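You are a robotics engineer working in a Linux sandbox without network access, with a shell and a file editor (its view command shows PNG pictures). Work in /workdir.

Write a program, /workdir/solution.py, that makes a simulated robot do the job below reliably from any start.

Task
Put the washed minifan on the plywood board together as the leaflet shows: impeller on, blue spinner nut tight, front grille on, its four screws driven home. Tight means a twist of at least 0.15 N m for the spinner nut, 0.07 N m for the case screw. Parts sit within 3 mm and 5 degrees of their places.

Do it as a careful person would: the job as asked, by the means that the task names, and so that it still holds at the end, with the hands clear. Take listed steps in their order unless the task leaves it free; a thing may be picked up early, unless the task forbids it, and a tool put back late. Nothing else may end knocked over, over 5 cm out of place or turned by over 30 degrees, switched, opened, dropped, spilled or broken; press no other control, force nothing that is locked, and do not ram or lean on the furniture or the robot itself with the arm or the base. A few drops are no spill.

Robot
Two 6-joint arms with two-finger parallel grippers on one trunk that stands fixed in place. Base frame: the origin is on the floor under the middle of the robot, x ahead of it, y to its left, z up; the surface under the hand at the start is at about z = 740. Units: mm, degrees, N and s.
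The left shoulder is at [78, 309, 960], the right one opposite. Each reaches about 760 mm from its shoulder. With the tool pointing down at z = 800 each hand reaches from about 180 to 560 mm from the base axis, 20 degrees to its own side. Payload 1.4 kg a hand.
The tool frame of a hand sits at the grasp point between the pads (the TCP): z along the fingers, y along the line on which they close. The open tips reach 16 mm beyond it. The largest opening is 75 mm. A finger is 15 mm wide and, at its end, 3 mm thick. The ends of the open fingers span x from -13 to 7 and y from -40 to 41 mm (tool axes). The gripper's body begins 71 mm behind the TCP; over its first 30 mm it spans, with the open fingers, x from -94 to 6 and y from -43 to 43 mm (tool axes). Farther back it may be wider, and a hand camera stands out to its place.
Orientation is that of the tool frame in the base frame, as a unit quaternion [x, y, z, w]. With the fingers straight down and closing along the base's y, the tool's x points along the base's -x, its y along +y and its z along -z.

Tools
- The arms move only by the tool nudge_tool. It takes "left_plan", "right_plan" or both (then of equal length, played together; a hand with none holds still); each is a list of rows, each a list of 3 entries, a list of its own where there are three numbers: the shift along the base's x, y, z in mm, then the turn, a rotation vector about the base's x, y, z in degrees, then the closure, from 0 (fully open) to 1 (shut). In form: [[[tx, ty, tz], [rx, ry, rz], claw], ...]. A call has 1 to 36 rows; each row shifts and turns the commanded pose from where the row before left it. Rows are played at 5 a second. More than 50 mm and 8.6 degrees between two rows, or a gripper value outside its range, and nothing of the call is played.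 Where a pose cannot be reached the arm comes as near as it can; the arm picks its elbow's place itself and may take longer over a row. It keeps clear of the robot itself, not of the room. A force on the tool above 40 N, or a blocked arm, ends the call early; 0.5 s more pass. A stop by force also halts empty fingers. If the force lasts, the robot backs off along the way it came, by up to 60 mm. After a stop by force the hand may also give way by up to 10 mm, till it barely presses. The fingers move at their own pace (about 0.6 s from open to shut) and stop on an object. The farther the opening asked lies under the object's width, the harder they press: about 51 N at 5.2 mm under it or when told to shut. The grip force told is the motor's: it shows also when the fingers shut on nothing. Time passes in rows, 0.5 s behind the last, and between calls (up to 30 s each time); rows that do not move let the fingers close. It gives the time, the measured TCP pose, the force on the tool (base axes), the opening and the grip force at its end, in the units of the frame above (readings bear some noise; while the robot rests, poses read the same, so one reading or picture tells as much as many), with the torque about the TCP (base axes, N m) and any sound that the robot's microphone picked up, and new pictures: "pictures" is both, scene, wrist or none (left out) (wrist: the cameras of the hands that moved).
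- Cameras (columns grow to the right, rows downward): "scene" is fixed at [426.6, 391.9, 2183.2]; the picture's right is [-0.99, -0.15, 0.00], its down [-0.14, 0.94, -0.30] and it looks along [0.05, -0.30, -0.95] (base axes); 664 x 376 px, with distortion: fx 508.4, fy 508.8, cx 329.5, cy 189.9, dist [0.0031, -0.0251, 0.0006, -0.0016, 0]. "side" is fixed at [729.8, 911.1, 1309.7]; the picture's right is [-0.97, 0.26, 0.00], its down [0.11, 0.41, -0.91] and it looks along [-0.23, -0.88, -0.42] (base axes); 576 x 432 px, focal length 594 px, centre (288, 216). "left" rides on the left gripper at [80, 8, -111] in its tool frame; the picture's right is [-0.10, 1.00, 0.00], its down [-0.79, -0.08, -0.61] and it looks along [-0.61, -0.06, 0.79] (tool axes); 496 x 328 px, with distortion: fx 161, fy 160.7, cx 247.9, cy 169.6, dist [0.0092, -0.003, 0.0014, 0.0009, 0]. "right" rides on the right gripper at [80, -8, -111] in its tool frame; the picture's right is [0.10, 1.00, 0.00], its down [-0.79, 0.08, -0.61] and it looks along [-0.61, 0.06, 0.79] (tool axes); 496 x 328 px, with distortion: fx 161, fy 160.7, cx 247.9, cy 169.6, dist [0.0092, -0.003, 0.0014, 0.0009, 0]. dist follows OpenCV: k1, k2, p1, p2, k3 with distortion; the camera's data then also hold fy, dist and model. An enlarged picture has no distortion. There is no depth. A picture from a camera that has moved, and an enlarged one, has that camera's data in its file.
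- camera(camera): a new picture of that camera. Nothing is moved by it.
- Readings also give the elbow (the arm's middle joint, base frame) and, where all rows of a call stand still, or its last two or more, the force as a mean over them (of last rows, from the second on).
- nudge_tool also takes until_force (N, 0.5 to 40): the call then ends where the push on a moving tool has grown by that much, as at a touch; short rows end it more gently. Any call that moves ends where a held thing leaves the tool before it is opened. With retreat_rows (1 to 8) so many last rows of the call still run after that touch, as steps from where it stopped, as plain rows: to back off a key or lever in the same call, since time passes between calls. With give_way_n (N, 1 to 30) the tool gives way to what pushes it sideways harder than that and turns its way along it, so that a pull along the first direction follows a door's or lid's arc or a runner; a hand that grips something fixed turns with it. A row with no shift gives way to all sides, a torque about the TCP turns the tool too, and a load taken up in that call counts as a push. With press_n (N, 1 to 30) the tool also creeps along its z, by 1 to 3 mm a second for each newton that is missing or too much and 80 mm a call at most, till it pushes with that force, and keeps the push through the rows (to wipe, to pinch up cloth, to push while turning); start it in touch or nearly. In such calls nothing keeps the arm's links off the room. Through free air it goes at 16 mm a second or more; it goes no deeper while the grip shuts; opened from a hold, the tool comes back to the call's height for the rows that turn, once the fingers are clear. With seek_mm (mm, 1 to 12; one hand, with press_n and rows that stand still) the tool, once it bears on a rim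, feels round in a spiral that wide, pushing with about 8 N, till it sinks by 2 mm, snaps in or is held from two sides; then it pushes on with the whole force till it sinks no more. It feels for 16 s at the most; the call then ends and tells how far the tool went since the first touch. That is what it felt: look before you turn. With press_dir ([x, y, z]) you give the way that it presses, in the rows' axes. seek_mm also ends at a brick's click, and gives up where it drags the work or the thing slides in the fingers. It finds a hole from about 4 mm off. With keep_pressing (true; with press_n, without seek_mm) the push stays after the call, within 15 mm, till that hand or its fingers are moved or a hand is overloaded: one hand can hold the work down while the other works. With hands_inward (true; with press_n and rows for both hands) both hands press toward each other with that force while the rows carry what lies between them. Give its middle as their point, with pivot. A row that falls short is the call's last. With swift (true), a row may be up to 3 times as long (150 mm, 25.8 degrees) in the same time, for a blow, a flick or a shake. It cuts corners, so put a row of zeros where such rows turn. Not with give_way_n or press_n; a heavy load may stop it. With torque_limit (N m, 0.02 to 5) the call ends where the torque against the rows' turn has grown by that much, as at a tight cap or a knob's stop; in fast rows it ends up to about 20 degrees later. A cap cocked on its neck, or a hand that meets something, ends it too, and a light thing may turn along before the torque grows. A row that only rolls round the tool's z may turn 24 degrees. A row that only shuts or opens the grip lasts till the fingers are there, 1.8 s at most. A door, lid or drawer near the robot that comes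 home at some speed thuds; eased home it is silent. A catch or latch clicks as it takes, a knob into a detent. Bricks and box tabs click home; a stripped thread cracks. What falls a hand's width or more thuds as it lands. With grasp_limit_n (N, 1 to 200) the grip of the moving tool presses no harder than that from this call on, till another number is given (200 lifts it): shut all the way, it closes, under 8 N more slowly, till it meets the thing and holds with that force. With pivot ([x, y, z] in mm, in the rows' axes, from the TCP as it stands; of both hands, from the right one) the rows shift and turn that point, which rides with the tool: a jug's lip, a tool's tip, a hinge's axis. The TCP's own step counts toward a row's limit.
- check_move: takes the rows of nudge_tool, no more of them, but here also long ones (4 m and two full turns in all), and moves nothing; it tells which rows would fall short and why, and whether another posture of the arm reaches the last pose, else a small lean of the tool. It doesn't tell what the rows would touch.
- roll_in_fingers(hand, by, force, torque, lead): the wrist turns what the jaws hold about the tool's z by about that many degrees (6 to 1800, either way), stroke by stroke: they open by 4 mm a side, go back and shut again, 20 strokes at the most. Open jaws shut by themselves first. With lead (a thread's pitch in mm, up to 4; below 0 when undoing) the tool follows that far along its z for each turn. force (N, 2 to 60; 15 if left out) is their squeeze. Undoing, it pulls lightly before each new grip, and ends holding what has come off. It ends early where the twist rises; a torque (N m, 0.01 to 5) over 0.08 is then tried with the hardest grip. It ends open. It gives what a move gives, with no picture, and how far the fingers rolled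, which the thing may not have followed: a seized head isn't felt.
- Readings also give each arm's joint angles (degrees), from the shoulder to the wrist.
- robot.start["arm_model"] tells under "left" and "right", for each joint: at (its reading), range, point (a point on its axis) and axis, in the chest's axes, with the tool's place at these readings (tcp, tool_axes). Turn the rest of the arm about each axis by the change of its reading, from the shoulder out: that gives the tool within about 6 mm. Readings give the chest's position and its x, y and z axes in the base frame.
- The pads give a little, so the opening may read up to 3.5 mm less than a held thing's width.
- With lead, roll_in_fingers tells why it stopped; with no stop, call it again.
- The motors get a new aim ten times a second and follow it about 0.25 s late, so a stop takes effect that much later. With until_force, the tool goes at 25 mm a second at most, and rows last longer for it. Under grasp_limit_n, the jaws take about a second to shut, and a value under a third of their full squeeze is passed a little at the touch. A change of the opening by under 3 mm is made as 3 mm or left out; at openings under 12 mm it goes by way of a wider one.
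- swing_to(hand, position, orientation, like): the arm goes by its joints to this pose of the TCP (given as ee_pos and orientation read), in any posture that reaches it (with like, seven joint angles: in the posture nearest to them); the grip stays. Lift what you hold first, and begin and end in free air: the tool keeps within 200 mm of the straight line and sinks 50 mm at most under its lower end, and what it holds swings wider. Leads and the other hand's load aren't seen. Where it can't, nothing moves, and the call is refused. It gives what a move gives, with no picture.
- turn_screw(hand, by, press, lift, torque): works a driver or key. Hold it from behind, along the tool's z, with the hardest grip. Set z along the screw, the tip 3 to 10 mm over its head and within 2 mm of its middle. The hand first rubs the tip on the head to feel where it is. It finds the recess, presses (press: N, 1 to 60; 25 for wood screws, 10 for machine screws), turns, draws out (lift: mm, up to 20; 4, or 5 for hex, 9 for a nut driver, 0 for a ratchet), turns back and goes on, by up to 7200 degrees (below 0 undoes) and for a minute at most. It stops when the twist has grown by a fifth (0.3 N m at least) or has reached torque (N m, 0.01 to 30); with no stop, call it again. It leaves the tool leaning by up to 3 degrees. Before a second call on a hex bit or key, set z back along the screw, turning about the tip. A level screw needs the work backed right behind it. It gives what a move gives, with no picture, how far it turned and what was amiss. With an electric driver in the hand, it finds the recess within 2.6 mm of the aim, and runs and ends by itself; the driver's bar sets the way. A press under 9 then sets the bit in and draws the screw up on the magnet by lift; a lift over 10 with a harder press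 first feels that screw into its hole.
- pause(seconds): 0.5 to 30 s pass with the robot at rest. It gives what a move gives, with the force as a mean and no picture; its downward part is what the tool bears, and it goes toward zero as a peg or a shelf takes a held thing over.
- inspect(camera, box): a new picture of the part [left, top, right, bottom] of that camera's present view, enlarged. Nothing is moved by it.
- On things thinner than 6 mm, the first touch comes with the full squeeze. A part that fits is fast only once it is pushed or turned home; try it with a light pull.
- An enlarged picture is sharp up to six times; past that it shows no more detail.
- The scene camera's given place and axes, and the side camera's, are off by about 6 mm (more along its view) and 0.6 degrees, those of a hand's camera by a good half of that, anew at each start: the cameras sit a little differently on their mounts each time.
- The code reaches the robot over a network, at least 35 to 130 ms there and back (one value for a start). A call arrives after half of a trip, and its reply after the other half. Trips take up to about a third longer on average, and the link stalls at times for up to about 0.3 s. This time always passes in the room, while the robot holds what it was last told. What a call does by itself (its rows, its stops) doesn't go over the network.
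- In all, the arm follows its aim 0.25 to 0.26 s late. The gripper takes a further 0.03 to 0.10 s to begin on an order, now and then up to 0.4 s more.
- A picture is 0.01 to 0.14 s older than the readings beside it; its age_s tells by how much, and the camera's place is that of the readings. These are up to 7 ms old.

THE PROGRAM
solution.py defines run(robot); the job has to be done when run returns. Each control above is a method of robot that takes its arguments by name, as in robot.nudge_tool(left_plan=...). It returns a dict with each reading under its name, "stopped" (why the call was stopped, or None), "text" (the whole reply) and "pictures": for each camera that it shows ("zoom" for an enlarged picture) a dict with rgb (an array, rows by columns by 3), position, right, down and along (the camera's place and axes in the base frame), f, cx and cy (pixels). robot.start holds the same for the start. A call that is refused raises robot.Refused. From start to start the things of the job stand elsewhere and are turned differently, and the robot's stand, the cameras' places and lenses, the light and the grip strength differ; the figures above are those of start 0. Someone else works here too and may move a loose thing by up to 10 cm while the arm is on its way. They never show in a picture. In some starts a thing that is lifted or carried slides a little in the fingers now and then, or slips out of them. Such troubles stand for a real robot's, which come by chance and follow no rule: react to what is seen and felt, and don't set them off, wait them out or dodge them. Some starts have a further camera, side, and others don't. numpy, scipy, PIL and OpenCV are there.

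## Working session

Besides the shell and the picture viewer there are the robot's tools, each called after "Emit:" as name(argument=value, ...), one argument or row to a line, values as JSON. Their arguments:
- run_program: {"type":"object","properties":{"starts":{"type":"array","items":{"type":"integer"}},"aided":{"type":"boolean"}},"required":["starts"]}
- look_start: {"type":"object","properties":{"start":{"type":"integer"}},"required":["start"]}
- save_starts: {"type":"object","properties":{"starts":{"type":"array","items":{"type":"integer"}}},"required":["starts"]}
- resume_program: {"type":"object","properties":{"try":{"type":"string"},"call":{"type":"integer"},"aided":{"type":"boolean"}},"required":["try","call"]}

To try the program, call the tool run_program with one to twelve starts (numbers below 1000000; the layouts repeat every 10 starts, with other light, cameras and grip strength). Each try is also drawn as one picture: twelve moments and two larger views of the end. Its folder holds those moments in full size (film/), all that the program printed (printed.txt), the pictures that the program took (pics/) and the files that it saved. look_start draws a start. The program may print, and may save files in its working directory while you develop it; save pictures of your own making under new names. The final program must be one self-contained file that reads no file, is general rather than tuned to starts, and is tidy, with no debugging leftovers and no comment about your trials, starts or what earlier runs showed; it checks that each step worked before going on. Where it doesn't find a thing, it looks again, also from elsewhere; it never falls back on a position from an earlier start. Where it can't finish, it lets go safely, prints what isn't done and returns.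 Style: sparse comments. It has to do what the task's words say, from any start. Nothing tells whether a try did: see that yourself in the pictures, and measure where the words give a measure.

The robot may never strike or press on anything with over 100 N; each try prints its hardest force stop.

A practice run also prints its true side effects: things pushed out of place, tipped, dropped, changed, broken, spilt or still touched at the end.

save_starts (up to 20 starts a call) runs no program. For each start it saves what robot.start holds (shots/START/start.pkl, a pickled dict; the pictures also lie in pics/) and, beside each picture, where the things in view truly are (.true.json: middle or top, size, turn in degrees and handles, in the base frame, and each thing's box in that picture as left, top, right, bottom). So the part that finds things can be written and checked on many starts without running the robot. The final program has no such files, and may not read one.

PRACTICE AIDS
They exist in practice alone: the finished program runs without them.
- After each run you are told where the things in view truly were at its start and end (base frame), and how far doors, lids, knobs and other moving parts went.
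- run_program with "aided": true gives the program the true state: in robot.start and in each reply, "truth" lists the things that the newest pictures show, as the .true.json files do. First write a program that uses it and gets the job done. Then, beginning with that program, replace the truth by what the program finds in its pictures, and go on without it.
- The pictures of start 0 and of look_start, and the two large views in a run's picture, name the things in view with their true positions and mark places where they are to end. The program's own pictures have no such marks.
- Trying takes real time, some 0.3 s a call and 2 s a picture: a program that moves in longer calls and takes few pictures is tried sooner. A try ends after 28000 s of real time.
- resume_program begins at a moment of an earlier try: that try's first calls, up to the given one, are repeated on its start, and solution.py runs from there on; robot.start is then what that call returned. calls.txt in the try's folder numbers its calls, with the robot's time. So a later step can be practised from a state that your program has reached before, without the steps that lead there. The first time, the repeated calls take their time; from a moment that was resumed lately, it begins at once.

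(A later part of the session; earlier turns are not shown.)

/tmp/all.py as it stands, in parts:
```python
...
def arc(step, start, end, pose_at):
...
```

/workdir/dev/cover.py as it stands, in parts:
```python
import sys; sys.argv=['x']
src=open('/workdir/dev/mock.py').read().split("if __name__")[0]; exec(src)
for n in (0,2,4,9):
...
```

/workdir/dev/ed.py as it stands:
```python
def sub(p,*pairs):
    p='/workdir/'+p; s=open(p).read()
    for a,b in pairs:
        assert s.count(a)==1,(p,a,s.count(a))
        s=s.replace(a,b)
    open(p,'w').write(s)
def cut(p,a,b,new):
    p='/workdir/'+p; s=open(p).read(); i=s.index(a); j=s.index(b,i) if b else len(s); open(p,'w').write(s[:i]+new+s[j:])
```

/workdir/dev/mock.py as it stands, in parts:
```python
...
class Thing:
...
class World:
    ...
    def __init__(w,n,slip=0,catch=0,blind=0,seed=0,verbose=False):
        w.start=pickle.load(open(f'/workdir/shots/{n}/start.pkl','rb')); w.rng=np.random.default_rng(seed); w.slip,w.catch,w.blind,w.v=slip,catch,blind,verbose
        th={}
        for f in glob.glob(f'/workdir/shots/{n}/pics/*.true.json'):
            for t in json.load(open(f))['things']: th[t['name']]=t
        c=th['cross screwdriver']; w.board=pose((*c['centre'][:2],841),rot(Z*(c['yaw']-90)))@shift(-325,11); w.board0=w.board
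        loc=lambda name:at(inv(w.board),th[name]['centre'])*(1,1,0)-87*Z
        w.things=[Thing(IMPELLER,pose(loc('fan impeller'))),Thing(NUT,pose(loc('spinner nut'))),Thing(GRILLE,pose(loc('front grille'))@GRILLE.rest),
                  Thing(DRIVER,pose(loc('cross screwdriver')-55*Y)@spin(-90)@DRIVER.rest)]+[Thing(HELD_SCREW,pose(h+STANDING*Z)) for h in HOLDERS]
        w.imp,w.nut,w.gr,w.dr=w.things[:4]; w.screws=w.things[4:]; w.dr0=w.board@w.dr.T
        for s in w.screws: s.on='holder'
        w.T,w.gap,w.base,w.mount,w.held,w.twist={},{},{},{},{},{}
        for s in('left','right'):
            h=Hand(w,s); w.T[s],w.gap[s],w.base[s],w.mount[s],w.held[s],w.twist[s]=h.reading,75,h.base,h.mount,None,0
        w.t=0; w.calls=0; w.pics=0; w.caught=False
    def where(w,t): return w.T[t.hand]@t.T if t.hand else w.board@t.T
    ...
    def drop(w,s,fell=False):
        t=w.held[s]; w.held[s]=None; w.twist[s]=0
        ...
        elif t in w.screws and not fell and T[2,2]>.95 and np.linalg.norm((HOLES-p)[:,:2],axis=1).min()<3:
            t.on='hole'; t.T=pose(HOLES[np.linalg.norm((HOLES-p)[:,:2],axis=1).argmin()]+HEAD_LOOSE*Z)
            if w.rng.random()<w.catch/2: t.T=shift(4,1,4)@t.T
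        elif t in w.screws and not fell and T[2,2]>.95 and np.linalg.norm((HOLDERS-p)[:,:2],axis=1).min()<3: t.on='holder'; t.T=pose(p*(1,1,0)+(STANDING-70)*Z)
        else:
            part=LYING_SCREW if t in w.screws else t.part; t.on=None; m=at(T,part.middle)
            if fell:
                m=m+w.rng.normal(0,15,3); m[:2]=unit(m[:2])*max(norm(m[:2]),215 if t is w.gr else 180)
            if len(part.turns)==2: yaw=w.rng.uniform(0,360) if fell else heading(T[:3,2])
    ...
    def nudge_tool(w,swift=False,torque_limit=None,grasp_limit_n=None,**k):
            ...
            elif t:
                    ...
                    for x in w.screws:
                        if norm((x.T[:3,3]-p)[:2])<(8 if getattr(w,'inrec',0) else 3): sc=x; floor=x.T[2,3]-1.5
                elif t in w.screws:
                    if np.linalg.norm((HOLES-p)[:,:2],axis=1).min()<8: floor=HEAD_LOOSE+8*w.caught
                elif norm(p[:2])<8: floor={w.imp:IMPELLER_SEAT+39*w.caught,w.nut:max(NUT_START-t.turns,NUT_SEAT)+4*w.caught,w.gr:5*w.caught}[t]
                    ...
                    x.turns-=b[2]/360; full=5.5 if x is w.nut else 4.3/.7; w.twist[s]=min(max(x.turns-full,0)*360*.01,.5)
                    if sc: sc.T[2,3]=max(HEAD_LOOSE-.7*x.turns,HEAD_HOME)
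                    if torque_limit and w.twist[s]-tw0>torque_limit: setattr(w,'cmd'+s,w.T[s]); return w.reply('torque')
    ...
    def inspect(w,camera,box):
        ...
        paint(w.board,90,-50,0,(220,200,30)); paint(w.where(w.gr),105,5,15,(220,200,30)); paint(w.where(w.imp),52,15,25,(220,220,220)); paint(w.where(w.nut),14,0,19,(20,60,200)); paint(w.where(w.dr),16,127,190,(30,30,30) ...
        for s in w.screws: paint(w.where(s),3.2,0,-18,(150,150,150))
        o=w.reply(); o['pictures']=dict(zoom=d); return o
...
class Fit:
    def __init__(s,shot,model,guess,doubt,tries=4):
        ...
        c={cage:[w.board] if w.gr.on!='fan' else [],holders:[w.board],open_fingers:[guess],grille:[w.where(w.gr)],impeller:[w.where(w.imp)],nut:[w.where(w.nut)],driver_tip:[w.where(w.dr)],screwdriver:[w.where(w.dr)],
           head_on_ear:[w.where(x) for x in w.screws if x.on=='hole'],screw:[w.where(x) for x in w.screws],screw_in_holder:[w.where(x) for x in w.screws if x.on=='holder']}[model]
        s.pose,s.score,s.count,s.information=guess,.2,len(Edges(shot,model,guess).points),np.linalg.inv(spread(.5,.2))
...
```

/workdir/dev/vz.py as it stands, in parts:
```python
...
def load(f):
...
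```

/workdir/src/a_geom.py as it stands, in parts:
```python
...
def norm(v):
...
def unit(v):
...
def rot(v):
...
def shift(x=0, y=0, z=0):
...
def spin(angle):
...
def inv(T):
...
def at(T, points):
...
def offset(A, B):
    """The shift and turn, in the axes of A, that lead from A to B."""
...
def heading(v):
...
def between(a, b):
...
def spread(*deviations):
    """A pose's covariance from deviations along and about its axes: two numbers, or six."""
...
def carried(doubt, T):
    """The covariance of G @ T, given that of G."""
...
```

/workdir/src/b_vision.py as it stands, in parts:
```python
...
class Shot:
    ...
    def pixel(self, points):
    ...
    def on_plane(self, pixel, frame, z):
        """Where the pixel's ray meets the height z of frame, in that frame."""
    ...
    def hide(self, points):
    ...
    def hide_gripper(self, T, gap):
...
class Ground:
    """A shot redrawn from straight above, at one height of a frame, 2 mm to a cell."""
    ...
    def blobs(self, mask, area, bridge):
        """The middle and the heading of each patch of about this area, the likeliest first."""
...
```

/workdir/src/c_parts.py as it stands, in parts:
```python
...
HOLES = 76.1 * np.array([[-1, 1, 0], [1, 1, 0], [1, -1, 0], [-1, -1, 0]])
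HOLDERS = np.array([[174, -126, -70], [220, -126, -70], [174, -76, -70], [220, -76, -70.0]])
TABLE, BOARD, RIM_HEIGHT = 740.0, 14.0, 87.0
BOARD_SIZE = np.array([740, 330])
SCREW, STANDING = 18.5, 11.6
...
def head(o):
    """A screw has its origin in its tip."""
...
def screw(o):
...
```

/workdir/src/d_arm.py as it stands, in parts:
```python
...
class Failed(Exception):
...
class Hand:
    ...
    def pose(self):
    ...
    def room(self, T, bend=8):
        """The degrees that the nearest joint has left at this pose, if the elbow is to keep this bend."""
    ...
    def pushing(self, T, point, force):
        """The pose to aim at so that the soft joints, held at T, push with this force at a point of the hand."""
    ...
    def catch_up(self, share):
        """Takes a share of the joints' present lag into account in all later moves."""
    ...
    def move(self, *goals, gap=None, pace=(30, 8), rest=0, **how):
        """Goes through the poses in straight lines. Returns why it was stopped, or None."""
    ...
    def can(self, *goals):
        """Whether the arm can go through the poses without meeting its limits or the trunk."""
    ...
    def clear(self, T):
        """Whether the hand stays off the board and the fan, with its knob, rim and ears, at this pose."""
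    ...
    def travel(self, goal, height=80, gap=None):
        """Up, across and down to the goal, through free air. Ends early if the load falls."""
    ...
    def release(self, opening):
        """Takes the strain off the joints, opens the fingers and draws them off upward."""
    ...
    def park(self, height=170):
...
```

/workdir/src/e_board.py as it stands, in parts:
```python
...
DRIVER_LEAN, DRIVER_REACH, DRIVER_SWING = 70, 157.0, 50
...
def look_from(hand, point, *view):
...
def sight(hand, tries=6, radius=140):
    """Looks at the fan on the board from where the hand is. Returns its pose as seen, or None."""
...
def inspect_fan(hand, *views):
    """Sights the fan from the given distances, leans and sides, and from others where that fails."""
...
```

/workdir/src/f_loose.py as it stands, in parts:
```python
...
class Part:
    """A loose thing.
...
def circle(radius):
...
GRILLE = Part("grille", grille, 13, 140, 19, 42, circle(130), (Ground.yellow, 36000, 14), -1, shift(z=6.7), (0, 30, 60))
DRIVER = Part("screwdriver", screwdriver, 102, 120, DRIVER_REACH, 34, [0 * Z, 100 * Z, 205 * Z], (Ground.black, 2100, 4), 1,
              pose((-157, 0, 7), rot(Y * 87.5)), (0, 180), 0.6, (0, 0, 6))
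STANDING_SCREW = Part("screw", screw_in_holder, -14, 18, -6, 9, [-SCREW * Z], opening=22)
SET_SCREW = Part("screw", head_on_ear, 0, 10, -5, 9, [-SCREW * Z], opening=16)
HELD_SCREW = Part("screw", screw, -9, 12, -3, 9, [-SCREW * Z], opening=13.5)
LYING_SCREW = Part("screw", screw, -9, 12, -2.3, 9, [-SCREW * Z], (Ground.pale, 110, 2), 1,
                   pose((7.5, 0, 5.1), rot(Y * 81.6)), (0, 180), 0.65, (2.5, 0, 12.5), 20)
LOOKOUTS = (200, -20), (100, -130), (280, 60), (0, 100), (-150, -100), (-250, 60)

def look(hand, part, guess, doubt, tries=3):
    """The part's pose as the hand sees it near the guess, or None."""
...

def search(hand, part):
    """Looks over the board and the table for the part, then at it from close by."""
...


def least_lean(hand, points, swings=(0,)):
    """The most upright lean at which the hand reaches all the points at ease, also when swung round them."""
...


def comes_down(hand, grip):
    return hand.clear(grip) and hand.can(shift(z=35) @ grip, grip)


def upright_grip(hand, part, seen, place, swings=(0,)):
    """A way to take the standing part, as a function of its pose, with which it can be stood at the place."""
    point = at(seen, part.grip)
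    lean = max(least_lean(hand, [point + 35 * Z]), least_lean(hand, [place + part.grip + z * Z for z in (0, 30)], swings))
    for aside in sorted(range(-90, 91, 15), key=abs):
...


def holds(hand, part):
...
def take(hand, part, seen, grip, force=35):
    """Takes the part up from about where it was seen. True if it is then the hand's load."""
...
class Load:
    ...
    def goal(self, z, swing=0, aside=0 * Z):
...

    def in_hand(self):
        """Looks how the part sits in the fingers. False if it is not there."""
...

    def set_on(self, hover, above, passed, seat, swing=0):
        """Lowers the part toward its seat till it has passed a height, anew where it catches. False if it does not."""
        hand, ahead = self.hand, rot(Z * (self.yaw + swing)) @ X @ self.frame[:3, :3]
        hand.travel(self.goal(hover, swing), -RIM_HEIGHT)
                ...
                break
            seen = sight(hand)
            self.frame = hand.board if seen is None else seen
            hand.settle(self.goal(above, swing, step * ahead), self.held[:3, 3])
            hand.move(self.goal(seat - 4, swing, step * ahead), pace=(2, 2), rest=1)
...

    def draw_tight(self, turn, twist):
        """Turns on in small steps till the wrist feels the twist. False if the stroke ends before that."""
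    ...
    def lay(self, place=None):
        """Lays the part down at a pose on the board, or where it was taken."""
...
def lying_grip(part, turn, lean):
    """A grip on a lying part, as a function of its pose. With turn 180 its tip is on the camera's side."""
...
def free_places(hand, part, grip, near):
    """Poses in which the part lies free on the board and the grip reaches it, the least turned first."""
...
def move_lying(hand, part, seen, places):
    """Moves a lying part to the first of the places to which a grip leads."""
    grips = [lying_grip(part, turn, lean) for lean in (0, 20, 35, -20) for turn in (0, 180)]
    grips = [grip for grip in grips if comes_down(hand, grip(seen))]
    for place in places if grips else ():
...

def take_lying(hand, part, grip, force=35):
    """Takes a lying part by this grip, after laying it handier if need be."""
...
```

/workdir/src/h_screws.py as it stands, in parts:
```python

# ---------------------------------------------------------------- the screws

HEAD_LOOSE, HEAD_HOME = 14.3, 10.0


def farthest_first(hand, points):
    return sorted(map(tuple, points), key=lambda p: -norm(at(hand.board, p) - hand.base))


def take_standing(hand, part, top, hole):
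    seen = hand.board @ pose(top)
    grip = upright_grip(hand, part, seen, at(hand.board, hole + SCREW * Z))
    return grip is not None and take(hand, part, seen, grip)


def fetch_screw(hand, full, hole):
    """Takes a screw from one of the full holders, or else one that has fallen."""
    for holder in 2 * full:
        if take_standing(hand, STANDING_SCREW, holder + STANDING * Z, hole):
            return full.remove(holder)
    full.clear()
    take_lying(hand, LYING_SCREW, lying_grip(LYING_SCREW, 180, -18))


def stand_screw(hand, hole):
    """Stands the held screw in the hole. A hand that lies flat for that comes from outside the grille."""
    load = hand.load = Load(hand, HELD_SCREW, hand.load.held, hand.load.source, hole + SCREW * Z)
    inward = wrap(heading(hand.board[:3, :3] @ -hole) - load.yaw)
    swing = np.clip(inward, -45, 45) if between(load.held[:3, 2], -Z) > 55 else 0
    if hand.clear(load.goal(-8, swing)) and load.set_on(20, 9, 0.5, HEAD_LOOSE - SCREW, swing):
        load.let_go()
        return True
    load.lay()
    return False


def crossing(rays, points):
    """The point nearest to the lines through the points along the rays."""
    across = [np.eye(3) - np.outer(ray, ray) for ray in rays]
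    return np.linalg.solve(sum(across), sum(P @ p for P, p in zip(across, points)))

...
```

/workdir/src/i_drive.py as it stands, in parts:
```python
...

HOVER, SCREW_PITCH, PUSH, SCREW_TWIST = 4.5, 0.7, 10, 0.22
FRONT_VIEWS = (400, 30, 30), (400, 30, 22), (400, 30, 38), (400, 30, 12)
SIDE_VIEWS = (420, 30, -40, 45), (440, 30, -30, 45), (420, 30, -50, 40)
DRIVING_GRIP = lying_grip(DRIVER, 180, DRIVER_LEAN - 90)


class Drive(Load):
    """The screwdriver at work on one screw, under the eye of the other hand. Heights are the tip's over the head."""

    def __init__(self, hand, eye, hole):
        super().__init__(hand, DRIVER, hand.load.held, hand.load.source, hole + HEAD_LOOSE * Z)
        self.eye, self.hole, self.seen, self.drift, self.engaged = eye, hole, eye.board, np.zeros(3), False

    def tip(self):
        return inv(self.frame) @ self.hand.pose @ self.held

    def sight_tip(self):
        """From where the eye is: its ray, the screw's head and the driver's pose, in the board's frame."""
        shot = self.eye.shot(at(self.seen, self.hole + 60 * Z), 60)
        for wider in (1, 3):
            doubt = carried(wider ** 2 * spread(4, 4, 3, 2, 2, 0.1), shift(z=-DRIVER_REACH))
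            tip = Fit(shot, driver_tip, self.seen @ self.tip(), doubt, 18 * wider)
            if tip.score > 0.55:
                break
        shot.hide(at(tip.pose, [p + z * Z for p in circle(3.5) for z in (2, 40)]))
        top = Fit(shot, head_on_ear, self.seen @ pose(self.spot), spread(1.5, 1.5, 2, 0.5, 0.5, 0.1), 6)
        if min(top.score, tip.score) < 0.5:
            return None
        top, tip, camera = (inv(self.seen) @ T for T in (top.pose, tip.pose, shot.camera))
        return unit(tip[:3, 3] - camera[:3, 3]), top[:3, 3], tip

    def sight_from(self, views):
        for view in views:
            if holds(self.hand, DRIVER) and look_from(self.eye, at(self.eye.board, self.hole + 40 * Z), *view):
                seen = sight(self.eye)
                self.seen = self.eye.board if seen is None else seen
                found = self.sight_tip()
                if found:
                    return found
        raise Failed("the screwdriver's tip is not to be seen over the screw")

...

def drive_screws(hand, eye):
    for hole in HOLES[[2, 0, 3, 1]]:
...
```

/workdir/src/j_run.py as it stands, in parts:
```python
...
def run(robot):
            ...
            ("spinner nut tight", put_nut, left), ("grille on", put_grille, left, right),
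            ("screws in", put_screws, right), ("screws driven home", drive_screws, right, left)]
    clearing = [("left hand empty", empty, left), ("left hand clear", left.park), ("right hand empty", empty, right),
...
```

```bash
cd /workdir && python3 - <<'E'
exec(open('dev/ed.py').read())
cut('src/f_loose.py','DRIVER = Part(','LOOKOUTS','''DRIVER = Part("screwdriver", screwdriver, 102, 120, DRIVER_REACH, 34, [0 * Z, 100 * Z, 205 * Z], (Ground.black, 2100, 4), 1,
              pose((-157, 0, 7), rot(Y * 87.5)), (0, 180), 0.6, (0, 0, 3))
STANDING_SCREW = Part("screw", screw_in_holder, 4.5, 18, 12.5, 9, [0 * Z], opening=22)
SET_SCREW = Part("screw", head_on_ear, SCREW, 10, 13.5, 9, [0 * Z], opening=16)
UPRIGHT_SCREW = Part("screw", screw, 9.5, 12, 12.5, 9, [0 * Z], sure=0.52, opening=18)
LYING_SCREW = Part("screw", screw, 9.5, 12, 16.2, 9, [0 * Z, SCREW * Z], (Ground.pale, 100, 14), 1,
                   pose((-10.8, 0, 2.4), rot(Y * 81.6)), (0, 180), 0.48, (2.5, 0, 12.5), 20)
''')
cut('src/f_loose.py','def search(','def least_lean(','''def patches(hand, part, spot):
    """Where round the spot the part may lie, and which way, in the board's frame. Places on the board come first."""
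    mask, area, bridge = part.patch
    shot = hand.shot(spot, 160) if area < 500 else hand.shot()
    for centre, radius in zip([0 * Z, *HOLES], (102, 29, 29, 29, 29)):
        shot.hide(at(hand.board, [centre + p + z * Z for p in circle(radius) for z in (15, -40)]))
    ground = Ground(shot, hand.board, at(part.rest, part.middle)[2] - RIM_HEIGHT, 450, 280)
    found = []
    for point, way in list(ground.blobs(mask(ground), area, bridge))[:3]:
        lower = BOARD * (abs(point[:2]) > BOARD_SIZE / 2).any()
        x, y, _ = shot.on_plane(shot.pixel(at(hand.board, point)), hand.board, point[2] - lower)
        found.append(shift(x, y, -RIM_HEIGHT - lower) @ spin(way))
    return sorted(found, key=lambda T: -T[2, 3])


def search(hand, part, *forms):
    """Looks over the board and the table for the part, then from close by whether it is there in any of its forms."""
    doubt = lambda form: carried(spread(*2 * [min(form.radius / 2, 12)], 3, 0.6, 0.6, 10 if len(form.turns) > 1 else 0.1), form.rest)
    for x, y in LOOKOUTS:
        spot = at(hand.board, (part.side * x, y, -RIM_HEIGHT))
        for place in patches(hand, part, spot) if look_from(hand, spot, 380, 5) else ():
            point = at(hand.board @ place, at(part.rest, part.middle) * Z)
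            if not look_from(hand, point, 280, 5):
                continue
            shot = hand.shot(point, 1.2 * part.radius + 30)
            fits = [Fit(shot, form.model, hand.board @ place @ spin(a) @ form.rest, doubt(form), 6)
                    for form in (part, *forms) for a in form.turns]
            fit = max(fits, key=lambda fit: fit.score)
            if fit.score > part.sure and fit.count > 40:
                return fit.pose
    raise Failed(f"the {part.name} was not found")


''')
cut('src/f_loose.py','def comes_down(','def upright_grip(','''def comes_down(hand, grip):
    """Whether the hand can come down to the grip, with its fingertips off the pegs."""
    tips = at(inv(hand.board) @ grip, [(0, -11, 16), (0, 11, 16)])
    off_pegs = np.linalg.norm(tips[:, None] - HOLDERS + 12 * Z, axis=2).min() > 15
    return off_pegs and hand.clear(grip) and hand.can(shift(z=35) @ grip, grip)


''')
sub('src/f_loose.py',('for lean in (0, 20, 35, -20) for turn in (0, 180)]','''
             for slant in ((0,) if part is DRIVER else (0, 30, -30)) for lean in (0, 20, 35, -20) for turn in (0, 180)]'''),
 ('[lying_grip(part, turn, lean) \n','[lying_grip(part, turn + slant, lean)\n'),
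 ('''    def in_hand(self):''','''    def ahead(self, swing):
        return rot(Z * (self.yaw + swing)) @ X @ self.frame[:3, :3]

    def sight_fan(self):
        seen = sight(self.hand)
        self.frame = self.hand.board if seen is None else seen

    def in_hand(self):'''),
 ('hand, ahead = self.hand, rot(Z * (self.yaw + swing)) @ X @ self.frame[:3, :3]','hand, ahead = self.hand, self.ahead(swing)'),
 ('''            seen = sight(hand)
            self.frame = hand.board if seen is None else seen
''','''            self.sight_fan()
'''))
cut('src/f_loose.py','def take_lying(',None,'''def take_lying(hand, part, seen, grip):
    """Takes a lying part firmly by this grip, or else lays it handier for that. True if it is the hand's load."""
    if hand.room(grip(seen)) > 5 and comes_down(hand, grip(seen)):
        return take(hand, part, seen, grip, 200)
    move_lying(hand, part, seen, free_places(hand, part, grip, inv(hand.board) @ seen))
    return False
''')
open('src/h_screws.py','w').write('''

# ---------------------------------------------------------------- the screws

HEAD_LOOSE, HEAD_HOME = 14.3, 10.0
FRONT_VIEWS = (400, 30, 30), (400, 30, 22), (400, 30, 38), (400, 30, 12)
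SIDE_VIEWS = (420, 30, -40, 45), (440, 30, -30, 45), (420, 30, -50, 40)
LOW_VIEWS = (340, 40, -35, 40), (360, 40, -20, 35)


def crossing(rays, points, pull=0):
    """The point nearest to the lines through the points along the rays, if a weight may pull it toward zero."""
    across = [np.eye(3) - np.outer(ray, ray) for ray in rays]
    return np.linalg.solve(sum(across) + pull, sum(P @ p for P, p in zip(across, points)))


class Guided(Load):
    """A load whose tip is brought to one of the holes under the eye of the other hand."""

    def __init__(self, hand, eye, part, hole, height):
        super().__init__(hand, part, hand.load.held, hand.load.source, hole + height * Z)
        self.eye, self.hole, self.seen = eye, hole, eye.board

    def tip(self):
        return inv(self.frame) @ self.hand.pose @ self.held

    def sight_from(self, views):
        """What sight_tip finds from the first of the views that shows the tip."""
        for view in views:
            if holds(self.hand, self.part) and look_from(self.eye, at(self.eye.board, self.hole + 40 * Z), *view):
                seen = sight(self.eye)
                self.seen = self.eye.board if seen is None else seen
                found = self.sight_tip()
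                if found:
                    return found
        raise Failed(f"the {self.part.name}'s tip is not to be seen over the hole")

    def correct(self, rays, places, deviations, axis=None):
        """Takes in the lines on which the tip was seen, given how far off it may be ahead, aside and up. Returns how far it was."""
        ahead, tip = self.ahead(self.swing()), self.tip()
        pull = np.array([ahead, np.cross(Z, ahead), Z]).T * 0.6 / deviations
        way = crossing(rays, [place - self.place() for place in places], pull @ pull.T)
        tilt = 0 * Z if axis is None else np.degrees(np.cross(tip[:3, 2], axis))
        self.held = inv(self.hand.pose) @ self.frame @ pose(tip[:3, 3] + way, rot(tilt) @ tip[:3, :3])
        return norm(way)


class Insertion(Guided):
    """A screw on its way into its hole."""

    def __init__(self, hand, eye, hole):
        super().__init__(hand, eye, UPRIGHT_SCREW, hole, HEAD_LOOSE - SCREW)
        self.held = self.held @ spin(heading(self.held[1, :3]) - 90)

    def find_tip(self, hand, fan):
        """A hand's ray to the tip and the screw's pose, in the frame of the fan as that hand sees it."""
        shot = hand.shot(at(fan @ self.tip(), 5 * Z), 20)
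        shot.hide_gripper(fan @ inv(self.frame) @ self.hand.pose, self.hand.gap)
        fit = Fit(shot, shank, fan @ self.tip(), carried(spread(3, 1, 2, 1, 6, 0.1), shift(z=-15)), 9)
        if fit.score < 0.6 or fit.count < 12:
            return None
        tip, camera = inv(fan) @ fit.pose, inv(fan) @ shot.camera
        return unit(tip[:3, 3] - camera[:3, 3]), tip

    def sight_tip(self):
        return self.find_tip(self.eye, self.seen)

    def hover(self, swing, watched):
        """Brings the tip over the hole. It comes from above each time, so that the joints lag as they will on the way in."""
        for _ in range(5):
            self.hand.move(*(self.goal(z, swing) for z in (19, 16, 14, 13)))
            self.sight_fan()
            sights = [watched and self.sight_tip() or self.sight_from(LOW_VIEWS + SIDE_VIEWS), self.find_tip(self.hand, self.frame)]
            rays, tips = zip(*filter(None, sights))
            askew = between(tips[0][:3, 2], self.tip()[:3, 2]) > 6
            self.correct(rays, [T[:3, 3] - self.spot for T in tips], (4, 1, 2), tips[0][:3, 2] if askew else None)
            self.hand.catch_up(0.7)
            if norm(self.place()[:2]) < 0.7 and not askew:
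                return
            watched = True

    def set_in(self):
        """True once the tip has sunk into the thread's mouth, past the top of the boss."""
        hand, swings = self.hand, sorted(range(-45, 76, 15), key=abs)
        swing = next((a for a in swings if comes_down(hand, self.goal(0, a))), None)
        if swing is None or hand.travel(self.goal(24, swing), -RIM_HEIGHT):
            return False
        for attempt, passed in enumerate((0.9, 1.2, 1.7, 4)):
            self.hover(swing, attempt > 0)
            hand.move(self.goal(-2, swing), pace=(2, 2), rest=1)
            if self.place()[2] < passed:
                return holds(hand, self.part)
        return False


def farthest_first(hand, points):
    return sorted(map(tuple, points), key=lambda p: -norm(at(hand.board, p) - hand.base))


def take_standing(hand, part, seen, hole):
    grip = upright_grip(hand, part, seen, at(hand.board, hole))
    return grip is not None and take(hand, part, seen, grip, 200)


def fetch_screw(hand, full, hole):
    """Takes a screw from one of the full holders, or else one that has fallen."""
    for holder in 2 * full:
        if take_standing(hand, STANDING_SCREW, hand.board @ pose(holder + (STANDING - SCREW) * Z), hole):
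            return full.remove(holder)
    full.clear()
    for _ in range(6):
        seen = search(hand, LYING_SCREW, UPRIGHT_SCREW)
        if seen[2, 2] > 0.7:
            take_standing(hand, UPRIGHT_SCREW, seen, hole)
        else:
            take_lying(hand, LYING_SCREW, seen, lying_grip(LYING_SCREW, 180, -18))
        if hand.load:
            return
    raise Failed("a fallen screw could not be picked up")


def stand_screw(hand, eye, hole):
    """Stands the held screw in the hole, or puts it back. True if it went in."""
    hand.load = Insertion(hand, eye, hole)
    try:
        went_in = hand.load.set_in()
    except Failed:
        went_in = False
    if went_in:
        hand.release(13.5)
    eye.park()
    if not went_in:
        hand.load.lay()
    return went_in


def find_heads(hand):
    """For each hole, where a head stands at it in the fan's frame, as seen from three sides, or None."""
    lines = {tuple(hole): [] for hole in HOLES}
    for aside in (-40, 0, 40):
        fan = inspect_fan(hand, (310, 25 if aside else 5, aside))
        for hole, found in lines.items():
            seen = look(hand, SET_SCREW, fan @ pose(hole + (HEAD_LOOSE - SCREW) * Z), spread(2.5, 2.5, 2, 0.5, 0.5, 0.1), 6)
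            if seen is not None:
                top, eye = at(inv(fan), [at(seen, SCREW * Z), at(hand.pose, hand.mount[:3, 3])])
                found.append((unit(top - eye), top))
    tops = {hole: crossing(*zip(*found)) if len(found) > 1 else None for hole, found in lines.items()}
    return {hole: top if top is not None and top[2] > HEAD_HOME else None for hole, top in tops.items()}


def put_screw(hand, eye, full, hole, astray):
    """Puts a screw in the hole: the one whose head stands astray beside it, if there is one."""
    for _ in range(5):
        if astray is None:
            fetch_screw(hand, full, hole)
        elif not take_standing(hand, SET_SCREW, hand.board @ pose(astray - SCREW * Z), hole):
            return
        source = hand.load.source[:3, 3]
        if stand_screw(hand, eye, hole) or astray is not None:
            return
        full += [holder for holder in map(tuple, HOLDERS) if norm(source - holder) < 14]
    raise Failed("a screw does not go into its hole")


def put_screws(hand, eye):
    inspect_fan(hand)
    full, wrong = farthest_first(hand, HOLDERS), dict.fromkeys(map(tuple, HOLES))
    for play in (2.0, 2.3, 2.6, 3.0):
        for hole in farthest_first(hand, wrong):
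            put_screw(hand, eye, full, np.array(hole), wrong[hole])
        wrong = {hole: top for hole, top in find_heads(hand).items() if top is None or norm((top - hole)[:2]) > play}
        if not wrong:
            return
    raise Failed("not all screws stand in their holes")
''')
cut('src/i_drive.py','HOVER, SCREW_PITCH','def drive_screws(','''HOVER, SCREW_PITCH, PUSH, SCREW_TWIST = 4.5, 0.7, 10, 0.22
STEPS = np.array([-45, -15, 15, 45])
DRIVING_GRIP = lying_grip(DRIVER, 180, DRIVER_LEAN - 90)


class Drive(Guided):
    """The screwdriver at work on one screw. Heights are the tip's over the head."""

    def __init__(self, hand, eye, hole):
        super().__init__(hand, eye, DRIVER, hole, HEAD_LOOSE)
        self.leads = np.full(len(STEPS), -0.5)

    def sight_tip(self):
        """From where the eye is: its ray, the top of the screw's head and the driver's pose, in the fan's frame."""
        shot = self.eye.shot(at(self.seen, self.hole + 60 * Z), 60)
        for wider in (1, 3):
            doubt = carried(wider ** 2 * spread(4, 4, 3, 2, 2, 0.1), shift(z=-DRIVER_REACH))
            tip = Fit(shot, driver_tip, self.seen @ self.tip(), doubt, 18 * wider)
            if tip.score > 0.55:
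                break
        shot.hide(at(tip.pose, [p + z * Z for p in circle(3.5) for z in (2, 40)]))
        top = Fit(shot, head_on_ear, self.seen @ pose(self.spot - SCREW * Z), spread(1.5, 1.5, 2, 0.5, 0.5, 0.1), 6)
        if min(top.score, tip.score) < 0.5:
            return None
        top, tip, camera = (inv(self.seen) @ T for T in (top.pose, tip.pose, shot.camera))
        return unit(tip[:3, 3] - camera[:3, 3]), at(top, SCREW * Z), tip

    def aim(self):
        """Measures from two sides how the driver stands over the screw. Returns how high the head is."""
        rays, tops, tips = zip(self.sight_from(FRONT_VIEWS), self.sight_from(SIDE_VIEWS))
        axis = unit(np.cross(*(np.cross(ray, T[:3, 2]) for ray, T in zip(rays, tips))))
        self.correct(rays, [T[:3, 3] - top for T, top in zip(tips, tops)], 20, axis * np.sign(axis[2]))
        return crossing(rays, tops)[2]

    def shifted(self):
        """Whether the driver has swung or slid so far in the fingers that it needs a new grip."""
        return (abs(offset(DRIVER.rest, DRIVING_GRIP(DRIVER.rest) @ self.held)[:3]) > (25, 25, 11)).any()

    def descent(self):
        return [self.goal(HOVER + z, 45) for z in (5, 2, 0.5, 0)]

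    def hover(self):
        """Brings the tip over the recess: the arm tells its height, and one picture the rest. False if that won't do."""
        for _ in range(4):
            ray, top, tip = self.sight_tip() or self.sight_from(SIDE_VIEWS)
            if self.correct([ray], [tip[:3, 3] - top], (2, 1, 0.3)) > 3.5:
                break
            self.hand.catch_up(0.6)
            if norm(self.place()[:2]) < 1.4:
                return True
            self.hand.move(self.goal(HOVER + 5, 45), *self.descent())
        return False

    def pressed(self, T, share):
        return self.hand.pushing(T, self.held[:3, 3], -share * PUSH * Z)

    def seated(self, swing, share=1.0):
        lead = np.interp(swing, STEPS, self.leads) * unit(self.ahead(swing) - Z)
        return self.pressed(self.goal(-3 * share, swing, share * lead), share)

    def ease(self):
        """Learns from the tipping moment in the fingers how far to lead the tip, so that it is pushed straight down."""
        tipping = self.hand.moment @ self.hand.pose[:3, 1] + 0.03
        self.leads = np.clip(self.leads - 3 * tipping * (STEPS < self.swing() + 25), -7, 4)

    def land(self):
        """Sets the tip into the recess and presses on it. Returns how high it then stands."""
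        self.hand.move(self.goal(2, 45), self.goal(0, 45), *(self.seated(45, share) for share in (0.1, 0.4, 1)))
        return self.place()[2]

    def turn(self, end, **how):
        self.hand.move(*arc(8, self.swing(), end, self.seated), pace=(30, 8.5), **how)
        self.ease()

    def stroke(self):
        """A quarter turn in steps. True if the screw has come tight."""
        self.ease()
        for end in STEPS[-2::-1]:
            self.turn(end)
            if self.hand.twist > 0.13:
                return self.draw_tight(self.turn, SCREW_TWIST)
        return False

    def lift(self, *onward):
        """Draws the tip out of the recess and swings back."""
        swing, place = self.swing(), self.place()
        out = self.pressed(self.goal(0, swing, place), 0.4), self.goal(2, swing, place), self.goal(5, swing, place * (X + Y))
        self.hand.move(*out, *arc(19, swing - 1, 45, lambda a: self.goal(12, a)), *onward, pace=(50, 20), swift=True)

    def strokes(self, count):
        """Turns the screw on for as long as the tip lands as deep as before. True once it is tight."""
        self.hand.catch_up(1)
        self.hand.move(self.goal(12, 45), *self.descent(), grasp_limit_n=200)
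        lowest, highest = -6.5, 1
        for left in reversed(range(count)):
            if not self.hover():
                break
            z = self.land()
            landed = lowest < z < highest
            tight = landed and self.stroke()
            self.spot[2] = max(self.spot[2] - landed * SCREW_PITCH / 4, HEAD_HOME)
            if tight or not landed or not left:
                self.lift()
                return tight
            lowest, highest = z - 1.8, z + 1.3
            self.lift(*self.descent())
        self.hand.move(self.goal(12, 45))
        return False

    def run_down(self):
        """Drives the screw home. The driver shifts in the fingers, so it is measured anew every few strokes."""
        self.hand.travel(self.goal(18, 45), -RIM_HEIGHT)
        tight = 0
        for _ in range(15):
            if self.aim() < HEAD_HOME + 1.4 * tight and tight:
                return
            if tight > 1 or self.shifted():
                break
            tight = tight + 1 if self.strokes(8) else 0
        raise Failed("a screw does not go home")


def fetch_driver(hand):
    if not any(take_lying(hand, DRIVER, search(hand, DRIVER), DRIVING_GRIP) for _ in range(6)):
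        raise Failed("the screwdriver could not be picked up")


def drive_screw(hand, eye, hole):
    """Drives one screw, with a new grip on the screwdriver where the old one fails."""
    for left in reversed(range(5)):
        if not hand.load:
            fetch_driver(hand)
        hand.load = Drive(hand, eye, hole)
        try:
            hand.load.run_down()
            return eye.park()
        except Failed:
            if not left:
                raise
            eye.park()
            hand.load.lay()


''')
sub('src/j_run.py',('put_screws, right)','put_screws, right, left)'))
# mock: origin of screws now at the tip
sub('dev/mock.py',('Thing(HELD_SCREW,pose(h+STANDING*Z))','Thing(UPRIGHT_SCREW,pose(h+(STANDING-SCREW)*Z))'),('+HEAD_LOOSE*Z)','+(HEAD_LOOSE-SCREW)*Z)'),('(STANDING-70)*Z','(STANDING-70-SCREW)*Z'),
 ('floor=x.T[2,3]-1.5','floor=x.T[2,3]+SCREW-1.5'),('floor=HEAD_LOOSE+8*w.caught','floor=HEAD_LOOSE-SCREW+8*w.caught'),('max(HEAD_LOOSE-.7*x.turns,HEAD_HOME)','max(HEAD_LOOSE-.7*x.turns,HEAD_HOME)-SCREW'),
 ('3.2,0,-18,','3.2,0,18,'),('screw:[w.where(x) for x in w.screws],','screw:[w.where(x) for x in w.screws],shank:[w.where(x) for x in w.screws],'),
 ('part=LYING_SCREW if t in w.screws else t.part','part=(LYING_SCREW if (w.rng.random()<.7 if fell else T[2,2]<.9) else UPRIGHT_SCREW) if t in w.screws else t.part'),('215 if t is w.gr else 180','215 if t is w.gr else 135 if t in w.screws else 180'))
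E
(OMP_NUM_THREADS=1 python3 dev/mock.py "range(5)" > /tmp/m1.txt 2>&1 &  OMP_NUM_THREADS=1 python3 dev/mock.py "range(5,10)" > /tmp/m2.txt 2>&1; wait); cat /tmp/m1.txt /tmp/m2.txt | cut -c1-330 | head -70
```

```text
== start 0
board in reach 38; impeller on 75; spinner nut tight 279; grille on 313; screws in 462; t521    !! hands near 48 ['run_down', 'aim', 'sight_from', 'look_from', 'travel']
t521    !! hands near 39 ['run_down', 'aim', 'sight_from', 'look_from', 'travel']
t521    !! hands near 24 ['run_down', 'aim', 'sight_from', 'look_from', 'travel']
t522    !! hands near 24 ['run_down', 'aim', 'sight_from', 'look_from', 'travel']
t522    !! hands near 24 ['run_down', 'aim', 'sight_from', 'look_from', 'travel']
t523    !! hands near 24 ['run_down', 'aim', 'sight_from', 'look_from', 'travel']
t524    !! hands near 30 ['run_down', 'aim', 'sight_from', 'look_from', 'travel']
t524    !! hands near 43 ['run_down', 'aim', 'sight_from', 'look_from', 'travel']
t524    !! hands near 48 ['run_down', 'aim', 'sight_from', 'look_from', 'travel']
t604    !! hands near 54 ['run_down', 'aim', 'sight_from', 'look_from', 'travel']
t604    !! hands near 46 ['run_down', 'aim', 'sight_from', 'look_from', 'travel']
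t604    !! hands near 32 ['run_down', 'aim', 'sight_from', 'look_from', 'travel']
t604    !! hands near 26 ['run_down', 'aim', 'sight_from', 'look_from', 'travel']
t605    !! hands near 26 ['run_down', 'aim', 'sight_from', 'look_from', 'travel']
t605    !! hands near 26 ['run_down', 'aim', 'sight_from', 'look_from', 'travel']
t606    !! hands near 26 ['run_down', 'aim', 'sight_from', 'look_from', 'travel']
t607    !! hands near 32 ['run_down', 'aim', 'sight_from', 'look_from', 'travel']
t607    !! hands near 46 ['run_down', 'aim', 'sight_from', 'look_from', 'travel']
t607    !! hands near 54 ['run_down', 'aim', 'sight_from', 'look_from', 'travel']
t687    !! hands near 55 ['run_down', 'aim', 'sight_from', 'look_from', 'travel']
t687    !! hands near 46 ['run_down', 'aim', 'sight_from', 'look_from', 'travel']
t687    !! hands near 32 ['run_down', 'aim', 'sight_from', 'look_from', 'travel']
t687    !! hands near 27 ['run_down', 'aim', 'sight_from', 'look_from', 'travel']
t687    !! hands near 27 ['run_down', 'aim', 'sight_from', 'look_from', 'travel']
t688    !! hands near 27 ['run_down', 'aim', 'sight_from', 'look_from', 'travel']
t689    !! hands near 27 ['run_down', 'aim', 'sight_from', 'look_from', 'travel']
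t689    !! hands near 32 ['run_down', 'aim', 'sight_from', 'look_from', 'travel']
t690    !! hands near 46 ['run_down', 'aim', 'sight_from', 'look_from', 'travel']
t690    !! hands near 55 ['run_down', 'aim', 'sight_from', 'look_from', 'travel']
t769    !! hands near 56 ['run_down', 'aim', 'sight_from', 'look_from', 'travel']
t770    !! hands near 46 ['run_down', 'aim', 'sight_from', 'look_from', 'travel']
t770    !! hands near 33 ['run_down', 'aim', 'sight_from', 'look_from', 'travel']
t770    !! hands near 28 ['run_down', 'aim', 'sight_from', 'look_from', 'travel']
t770    !! hands near 28 ['run_down', 'aim', 'sight_from', 'look_from', 'travel']
t770    !! hands near 28 ['run_down', 'aim', 'sight_from', 'look_from', 'travel']
t772    !! hands near 28 ['run_down', 'aim', 'sight_from', 'look_from', 'travel']
t772    !! hands near 33 ['run_down', 'aim', 'sight_from', 'look_from', 'travel']
t772    !! hands near 46 ['run_down', 'aim', 'sight_from', 'look_from', 'travel']
t773    !! hands near 56 ['run_down', 'aim', 'sight_from', 'look_from', 'travel']
t815    !! hands near 56 ['run_down', 'aim', 'sight_from', 'look_from', 'travel']
t815    !! hands near 46 ['run_down', 'aim', 'sight_from', 'look_from', 'travel']
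t815    !! hands near 33 ['run_down', 'aim', 'sight_from', 'look_from', 'travel']
t815    !! hands near 28 ['run_down', 'aim', 'sight_from', 'look_from', 'travel']
t815    !! hands near 28 ['run_down', 'aim', 'sight_from', 'look_from', 'travel']
t816    !! hands near 28 ['run_down', 'aim', 'sight_from', 'look_from', 'travel']
t817    !! hands near 28 ['run_down', 'aim', 'sight_from', 'look_from', 'travel']
t817    !! hands near 33 ['run_down', 'aim', 'sight_from', 'look_from', 'travel']
t818    !! hands near 46 ['run_down', 'aim', 'sight_from', 'look_from', 'travel']
t818    !! hands near 56 ['run_down', 'aim', 'sight_from', 'look_from', 'travel']
t837    !! hands near 48 ['run_down', 'aim', 'sight_from', 'look_from', 'travel']
t837    !! hands near 43 ['run_down', 'aim', 'sight_from', 'look_from', 'travel']
t837    !! hands near 50 ['run_down', 'aim', 'sight_from', 'look_from', 'travel']
t917    !! hands near 50 ['run_down', 'aim', 'sight_from', 'look_from', 'travel']
t917    !! hands near 44 ['run_down', 'aim', 'sight_from', 'look_from', 'travel']
t917    !! hands near 48 ['run_down', 'aim', 'sight_from', 'look_from', 'travel']
t921    !! hands near 48 ['run_down', 'aim', 'sight_from', 'look_from', 'travel']
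t921    !! hands near 44 ['run_down', 'aim', 'sight_from', 'look_from', 'travel']
t921    !! hands near 50 ['run_down', 'aim', 'sight_from', 'look_from', 'travel']
t1001    !! hands near 50 ['run_down', 'aim', 'sight_from', 'look_from', 'travel']
t1001    !! hands near 44 ['run_down', 'aim', 'sight_from', 'look_from', 'travel']
t1001    !! hands near 49 ['run_down', 'aim', 'sight_from', 'look_from', 'travel']
t1005    !! hands near 49 ['run_down', 'aim', 'sight_from', 'look_from', 'travel']
t1005    !! hands near 44 ['run_down', 'aim', 'sight_from', 'look_from', 'travel']
t1005    !! hands near 50 ['run_down', 'aim', 'sight_from', 'look_from', 'travel']
t1085    !! hands near 51 ['run_down', 'aim', 'sight_from', 'look_from', 'travel']
t1085    !! hands near 45 ['run_down', 'aim', 'sight_from', 'look_from', 'travel']
t1085    !! hands near 49 ['run_down', 'aim', 'sight_from', 'look_from', 'travel']
t1089    !! hands near 49 ['run_down', 'aim', 'sight_from', 'look_from', 'travel']
t1089    !! hands near 45 ['run_down', 'aim', 'sight_from', 'look_from', 'travel']
```

```bash
cd /workdir; wc -l src/*.py dev/watch.py dev/mock.py; grep -v "hands near" /tmp/m1.txt | tail -40; grep -v "hands near" /tmp/m2.txt | tail -40
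```

```text
   88 src/a_geom.py
  263 src/b_vision.py
  152 src/c_parts.py
  263 src/d_arm.py
  172 src/e_board.py
  247 src/f_loose.py
  109 src/g_fan.py
  174 src/h_screws.py
  165 src/i_drive.py
   32 src/j_run.py
   44 dev/watch.py
  144 dev/mock.py
 1853 total
== start 0
screws driven home 1772; left hand empty 1772; left hand clear 1773; right hand empty 1786; screwdriver back 1827; board back 1847; right hand clear 1851; 
  sim 1851 s, 1276 calls, 287 pics, cpu 30 board [-1.2  0.6  0.   0.   0.   0. ] driver [-0.  -1.2 -0.7] [-41.0, -11.0, 0.0, -80.0, -8.5, -8.5, -8.5, -8.5]
== start 1
screws driven home 1761; left hand empty 1761; left hand clear 1762; right hand empty 1774; screwdriver back 1808; board back 1827; right hand clear 1832; 
  sim 1832 s, 1273 calls, 287 pics, cpu 29 board [-1.3  0.5  0.   0.   0.   0. ] driver [-0.  -1.3 -0.6] [-41.0, -11.0, 0.0, -80.0, -8.5, -8.5, -8.5, -8.5]
== start 2
screws driven home 1787; left hand empty 1787; left hand clear 1789; right hand empty 1803; screwdriver back 1839; board back 1859; right hand clear 1865; 
  sim 1865 s, 1289 calls, 291 pics, cpu 30 board [-1.  1.  0.  0.  0. -0.] driver [-0.  -1.  -0.8] [-41.0, -11.0, 0.0, -80.0, -8.5, -8.5, -8.5, -8.5]
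== start 3
screws driven home 1768; left hand empty 1768; left hand clear 1770; right hand empty 1785; screwdriver back 1822; board back 1844; right hand clear 1850; 
  sim 1850 s, 1271 calls, 287 pics, cpu 31 board [-1.1  0.7  0.   0.   0.   0. ] driver [-0.  -1.1 -1. ] [-41.0, -11.0, 0.0, -80.0, -8.5, -8.5, -8.5, -8.5]
== start 4
screws driven home 1760; left hand empty 1760; left hand clear 1762; right hand empty 1776; screwdriver back 1816; board back 1837; right hand clear 1842; 
  sim 1842 s, 1282 calls, 287 pics, cpu 32 board [-1.2  0.7  0.   0.   0.   0. ] driver [-0.  -1.2 -0.8] [-41.0, -11.0, 0.0, -80.0, -8.5, -8.5, -8.5, -8.5]
== start 5
screws driven home 1771; left hand empty 1771; left hand clear 1772; right hand empty 1785; screwdriver back 1825; board back 1845; right hand clear 1850; 
  sim 1850 s, 1276 calls, 287 pics, cpu 30 board [-1.3  0.5  0.   0.   0.   0. ] driver [-0.  -1.3 -0.7] [-41.0, -11.0, 0.0, -80.0, -8.5, -8.5, -8.5, -8.5]
== start 6
screws driven home 1795; left hand empty 1795; left hand clear 1796; right hand empty 1812; screwdriver back 1849; board back 1870; right hand clear 1875; 
  sim 1875 s, 1290 calls, 291 pics, cpu 31 board [-1.   0.9  0.   0.   0.  -0. ] driver [-0.  -1.  -0.7] [-41.0, -11.0, 0.0, -80.0, -8.5, -8.5, -8.5, -8.5]
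== start 7
screws driven home 1799; left hand empty 1799; left hand clear 1801; right hand empty 1816; screwdriver back 1853; board back 1872; right hand clear 1877; 
  sim 1877 s, 1290 calls, 291 pics, cpu 30 board [-0.9  1.   0.   0.   0.  -0. ] driver [-0.  -0.9 -0.9] [-41.0, -11.0, 0.0, -80.0, -8.5, -8.5, -8.5, -8.5]
== start 8
screws driven home 1768; left hand empty 1768; left hand clear 1769; right hand empty 1783; screwdriver back 1823; board back 1843; right hand clear 1847; 
  sim 1847 s, 1284 calls, 287 pics, cpu 31 board [-1.2  0.7  0.   0.   0.   0. ] driver [-0.  -1.2 -0.7] [-41.0, -11.0, 0.0, -80.0, -8.5, -8.5, -8.5, -8.5]
== start 9
screws driven home 1806; left hand empty 1806; left hand clear 1808; right hand empty 1823; screwdriver back 1859; board back 1880; right hand clear 1886; 
  sim 1886 s, 1289 calls, 291 pics, cpu 31 board [-1.1  0.8  0.   0.   0.  -0. ] driver [-0.  -1.1 -0.7] [-41.0, -11.0, 0.0, -80.0, -8.5, -8.5, -8.5, -8.5]
```

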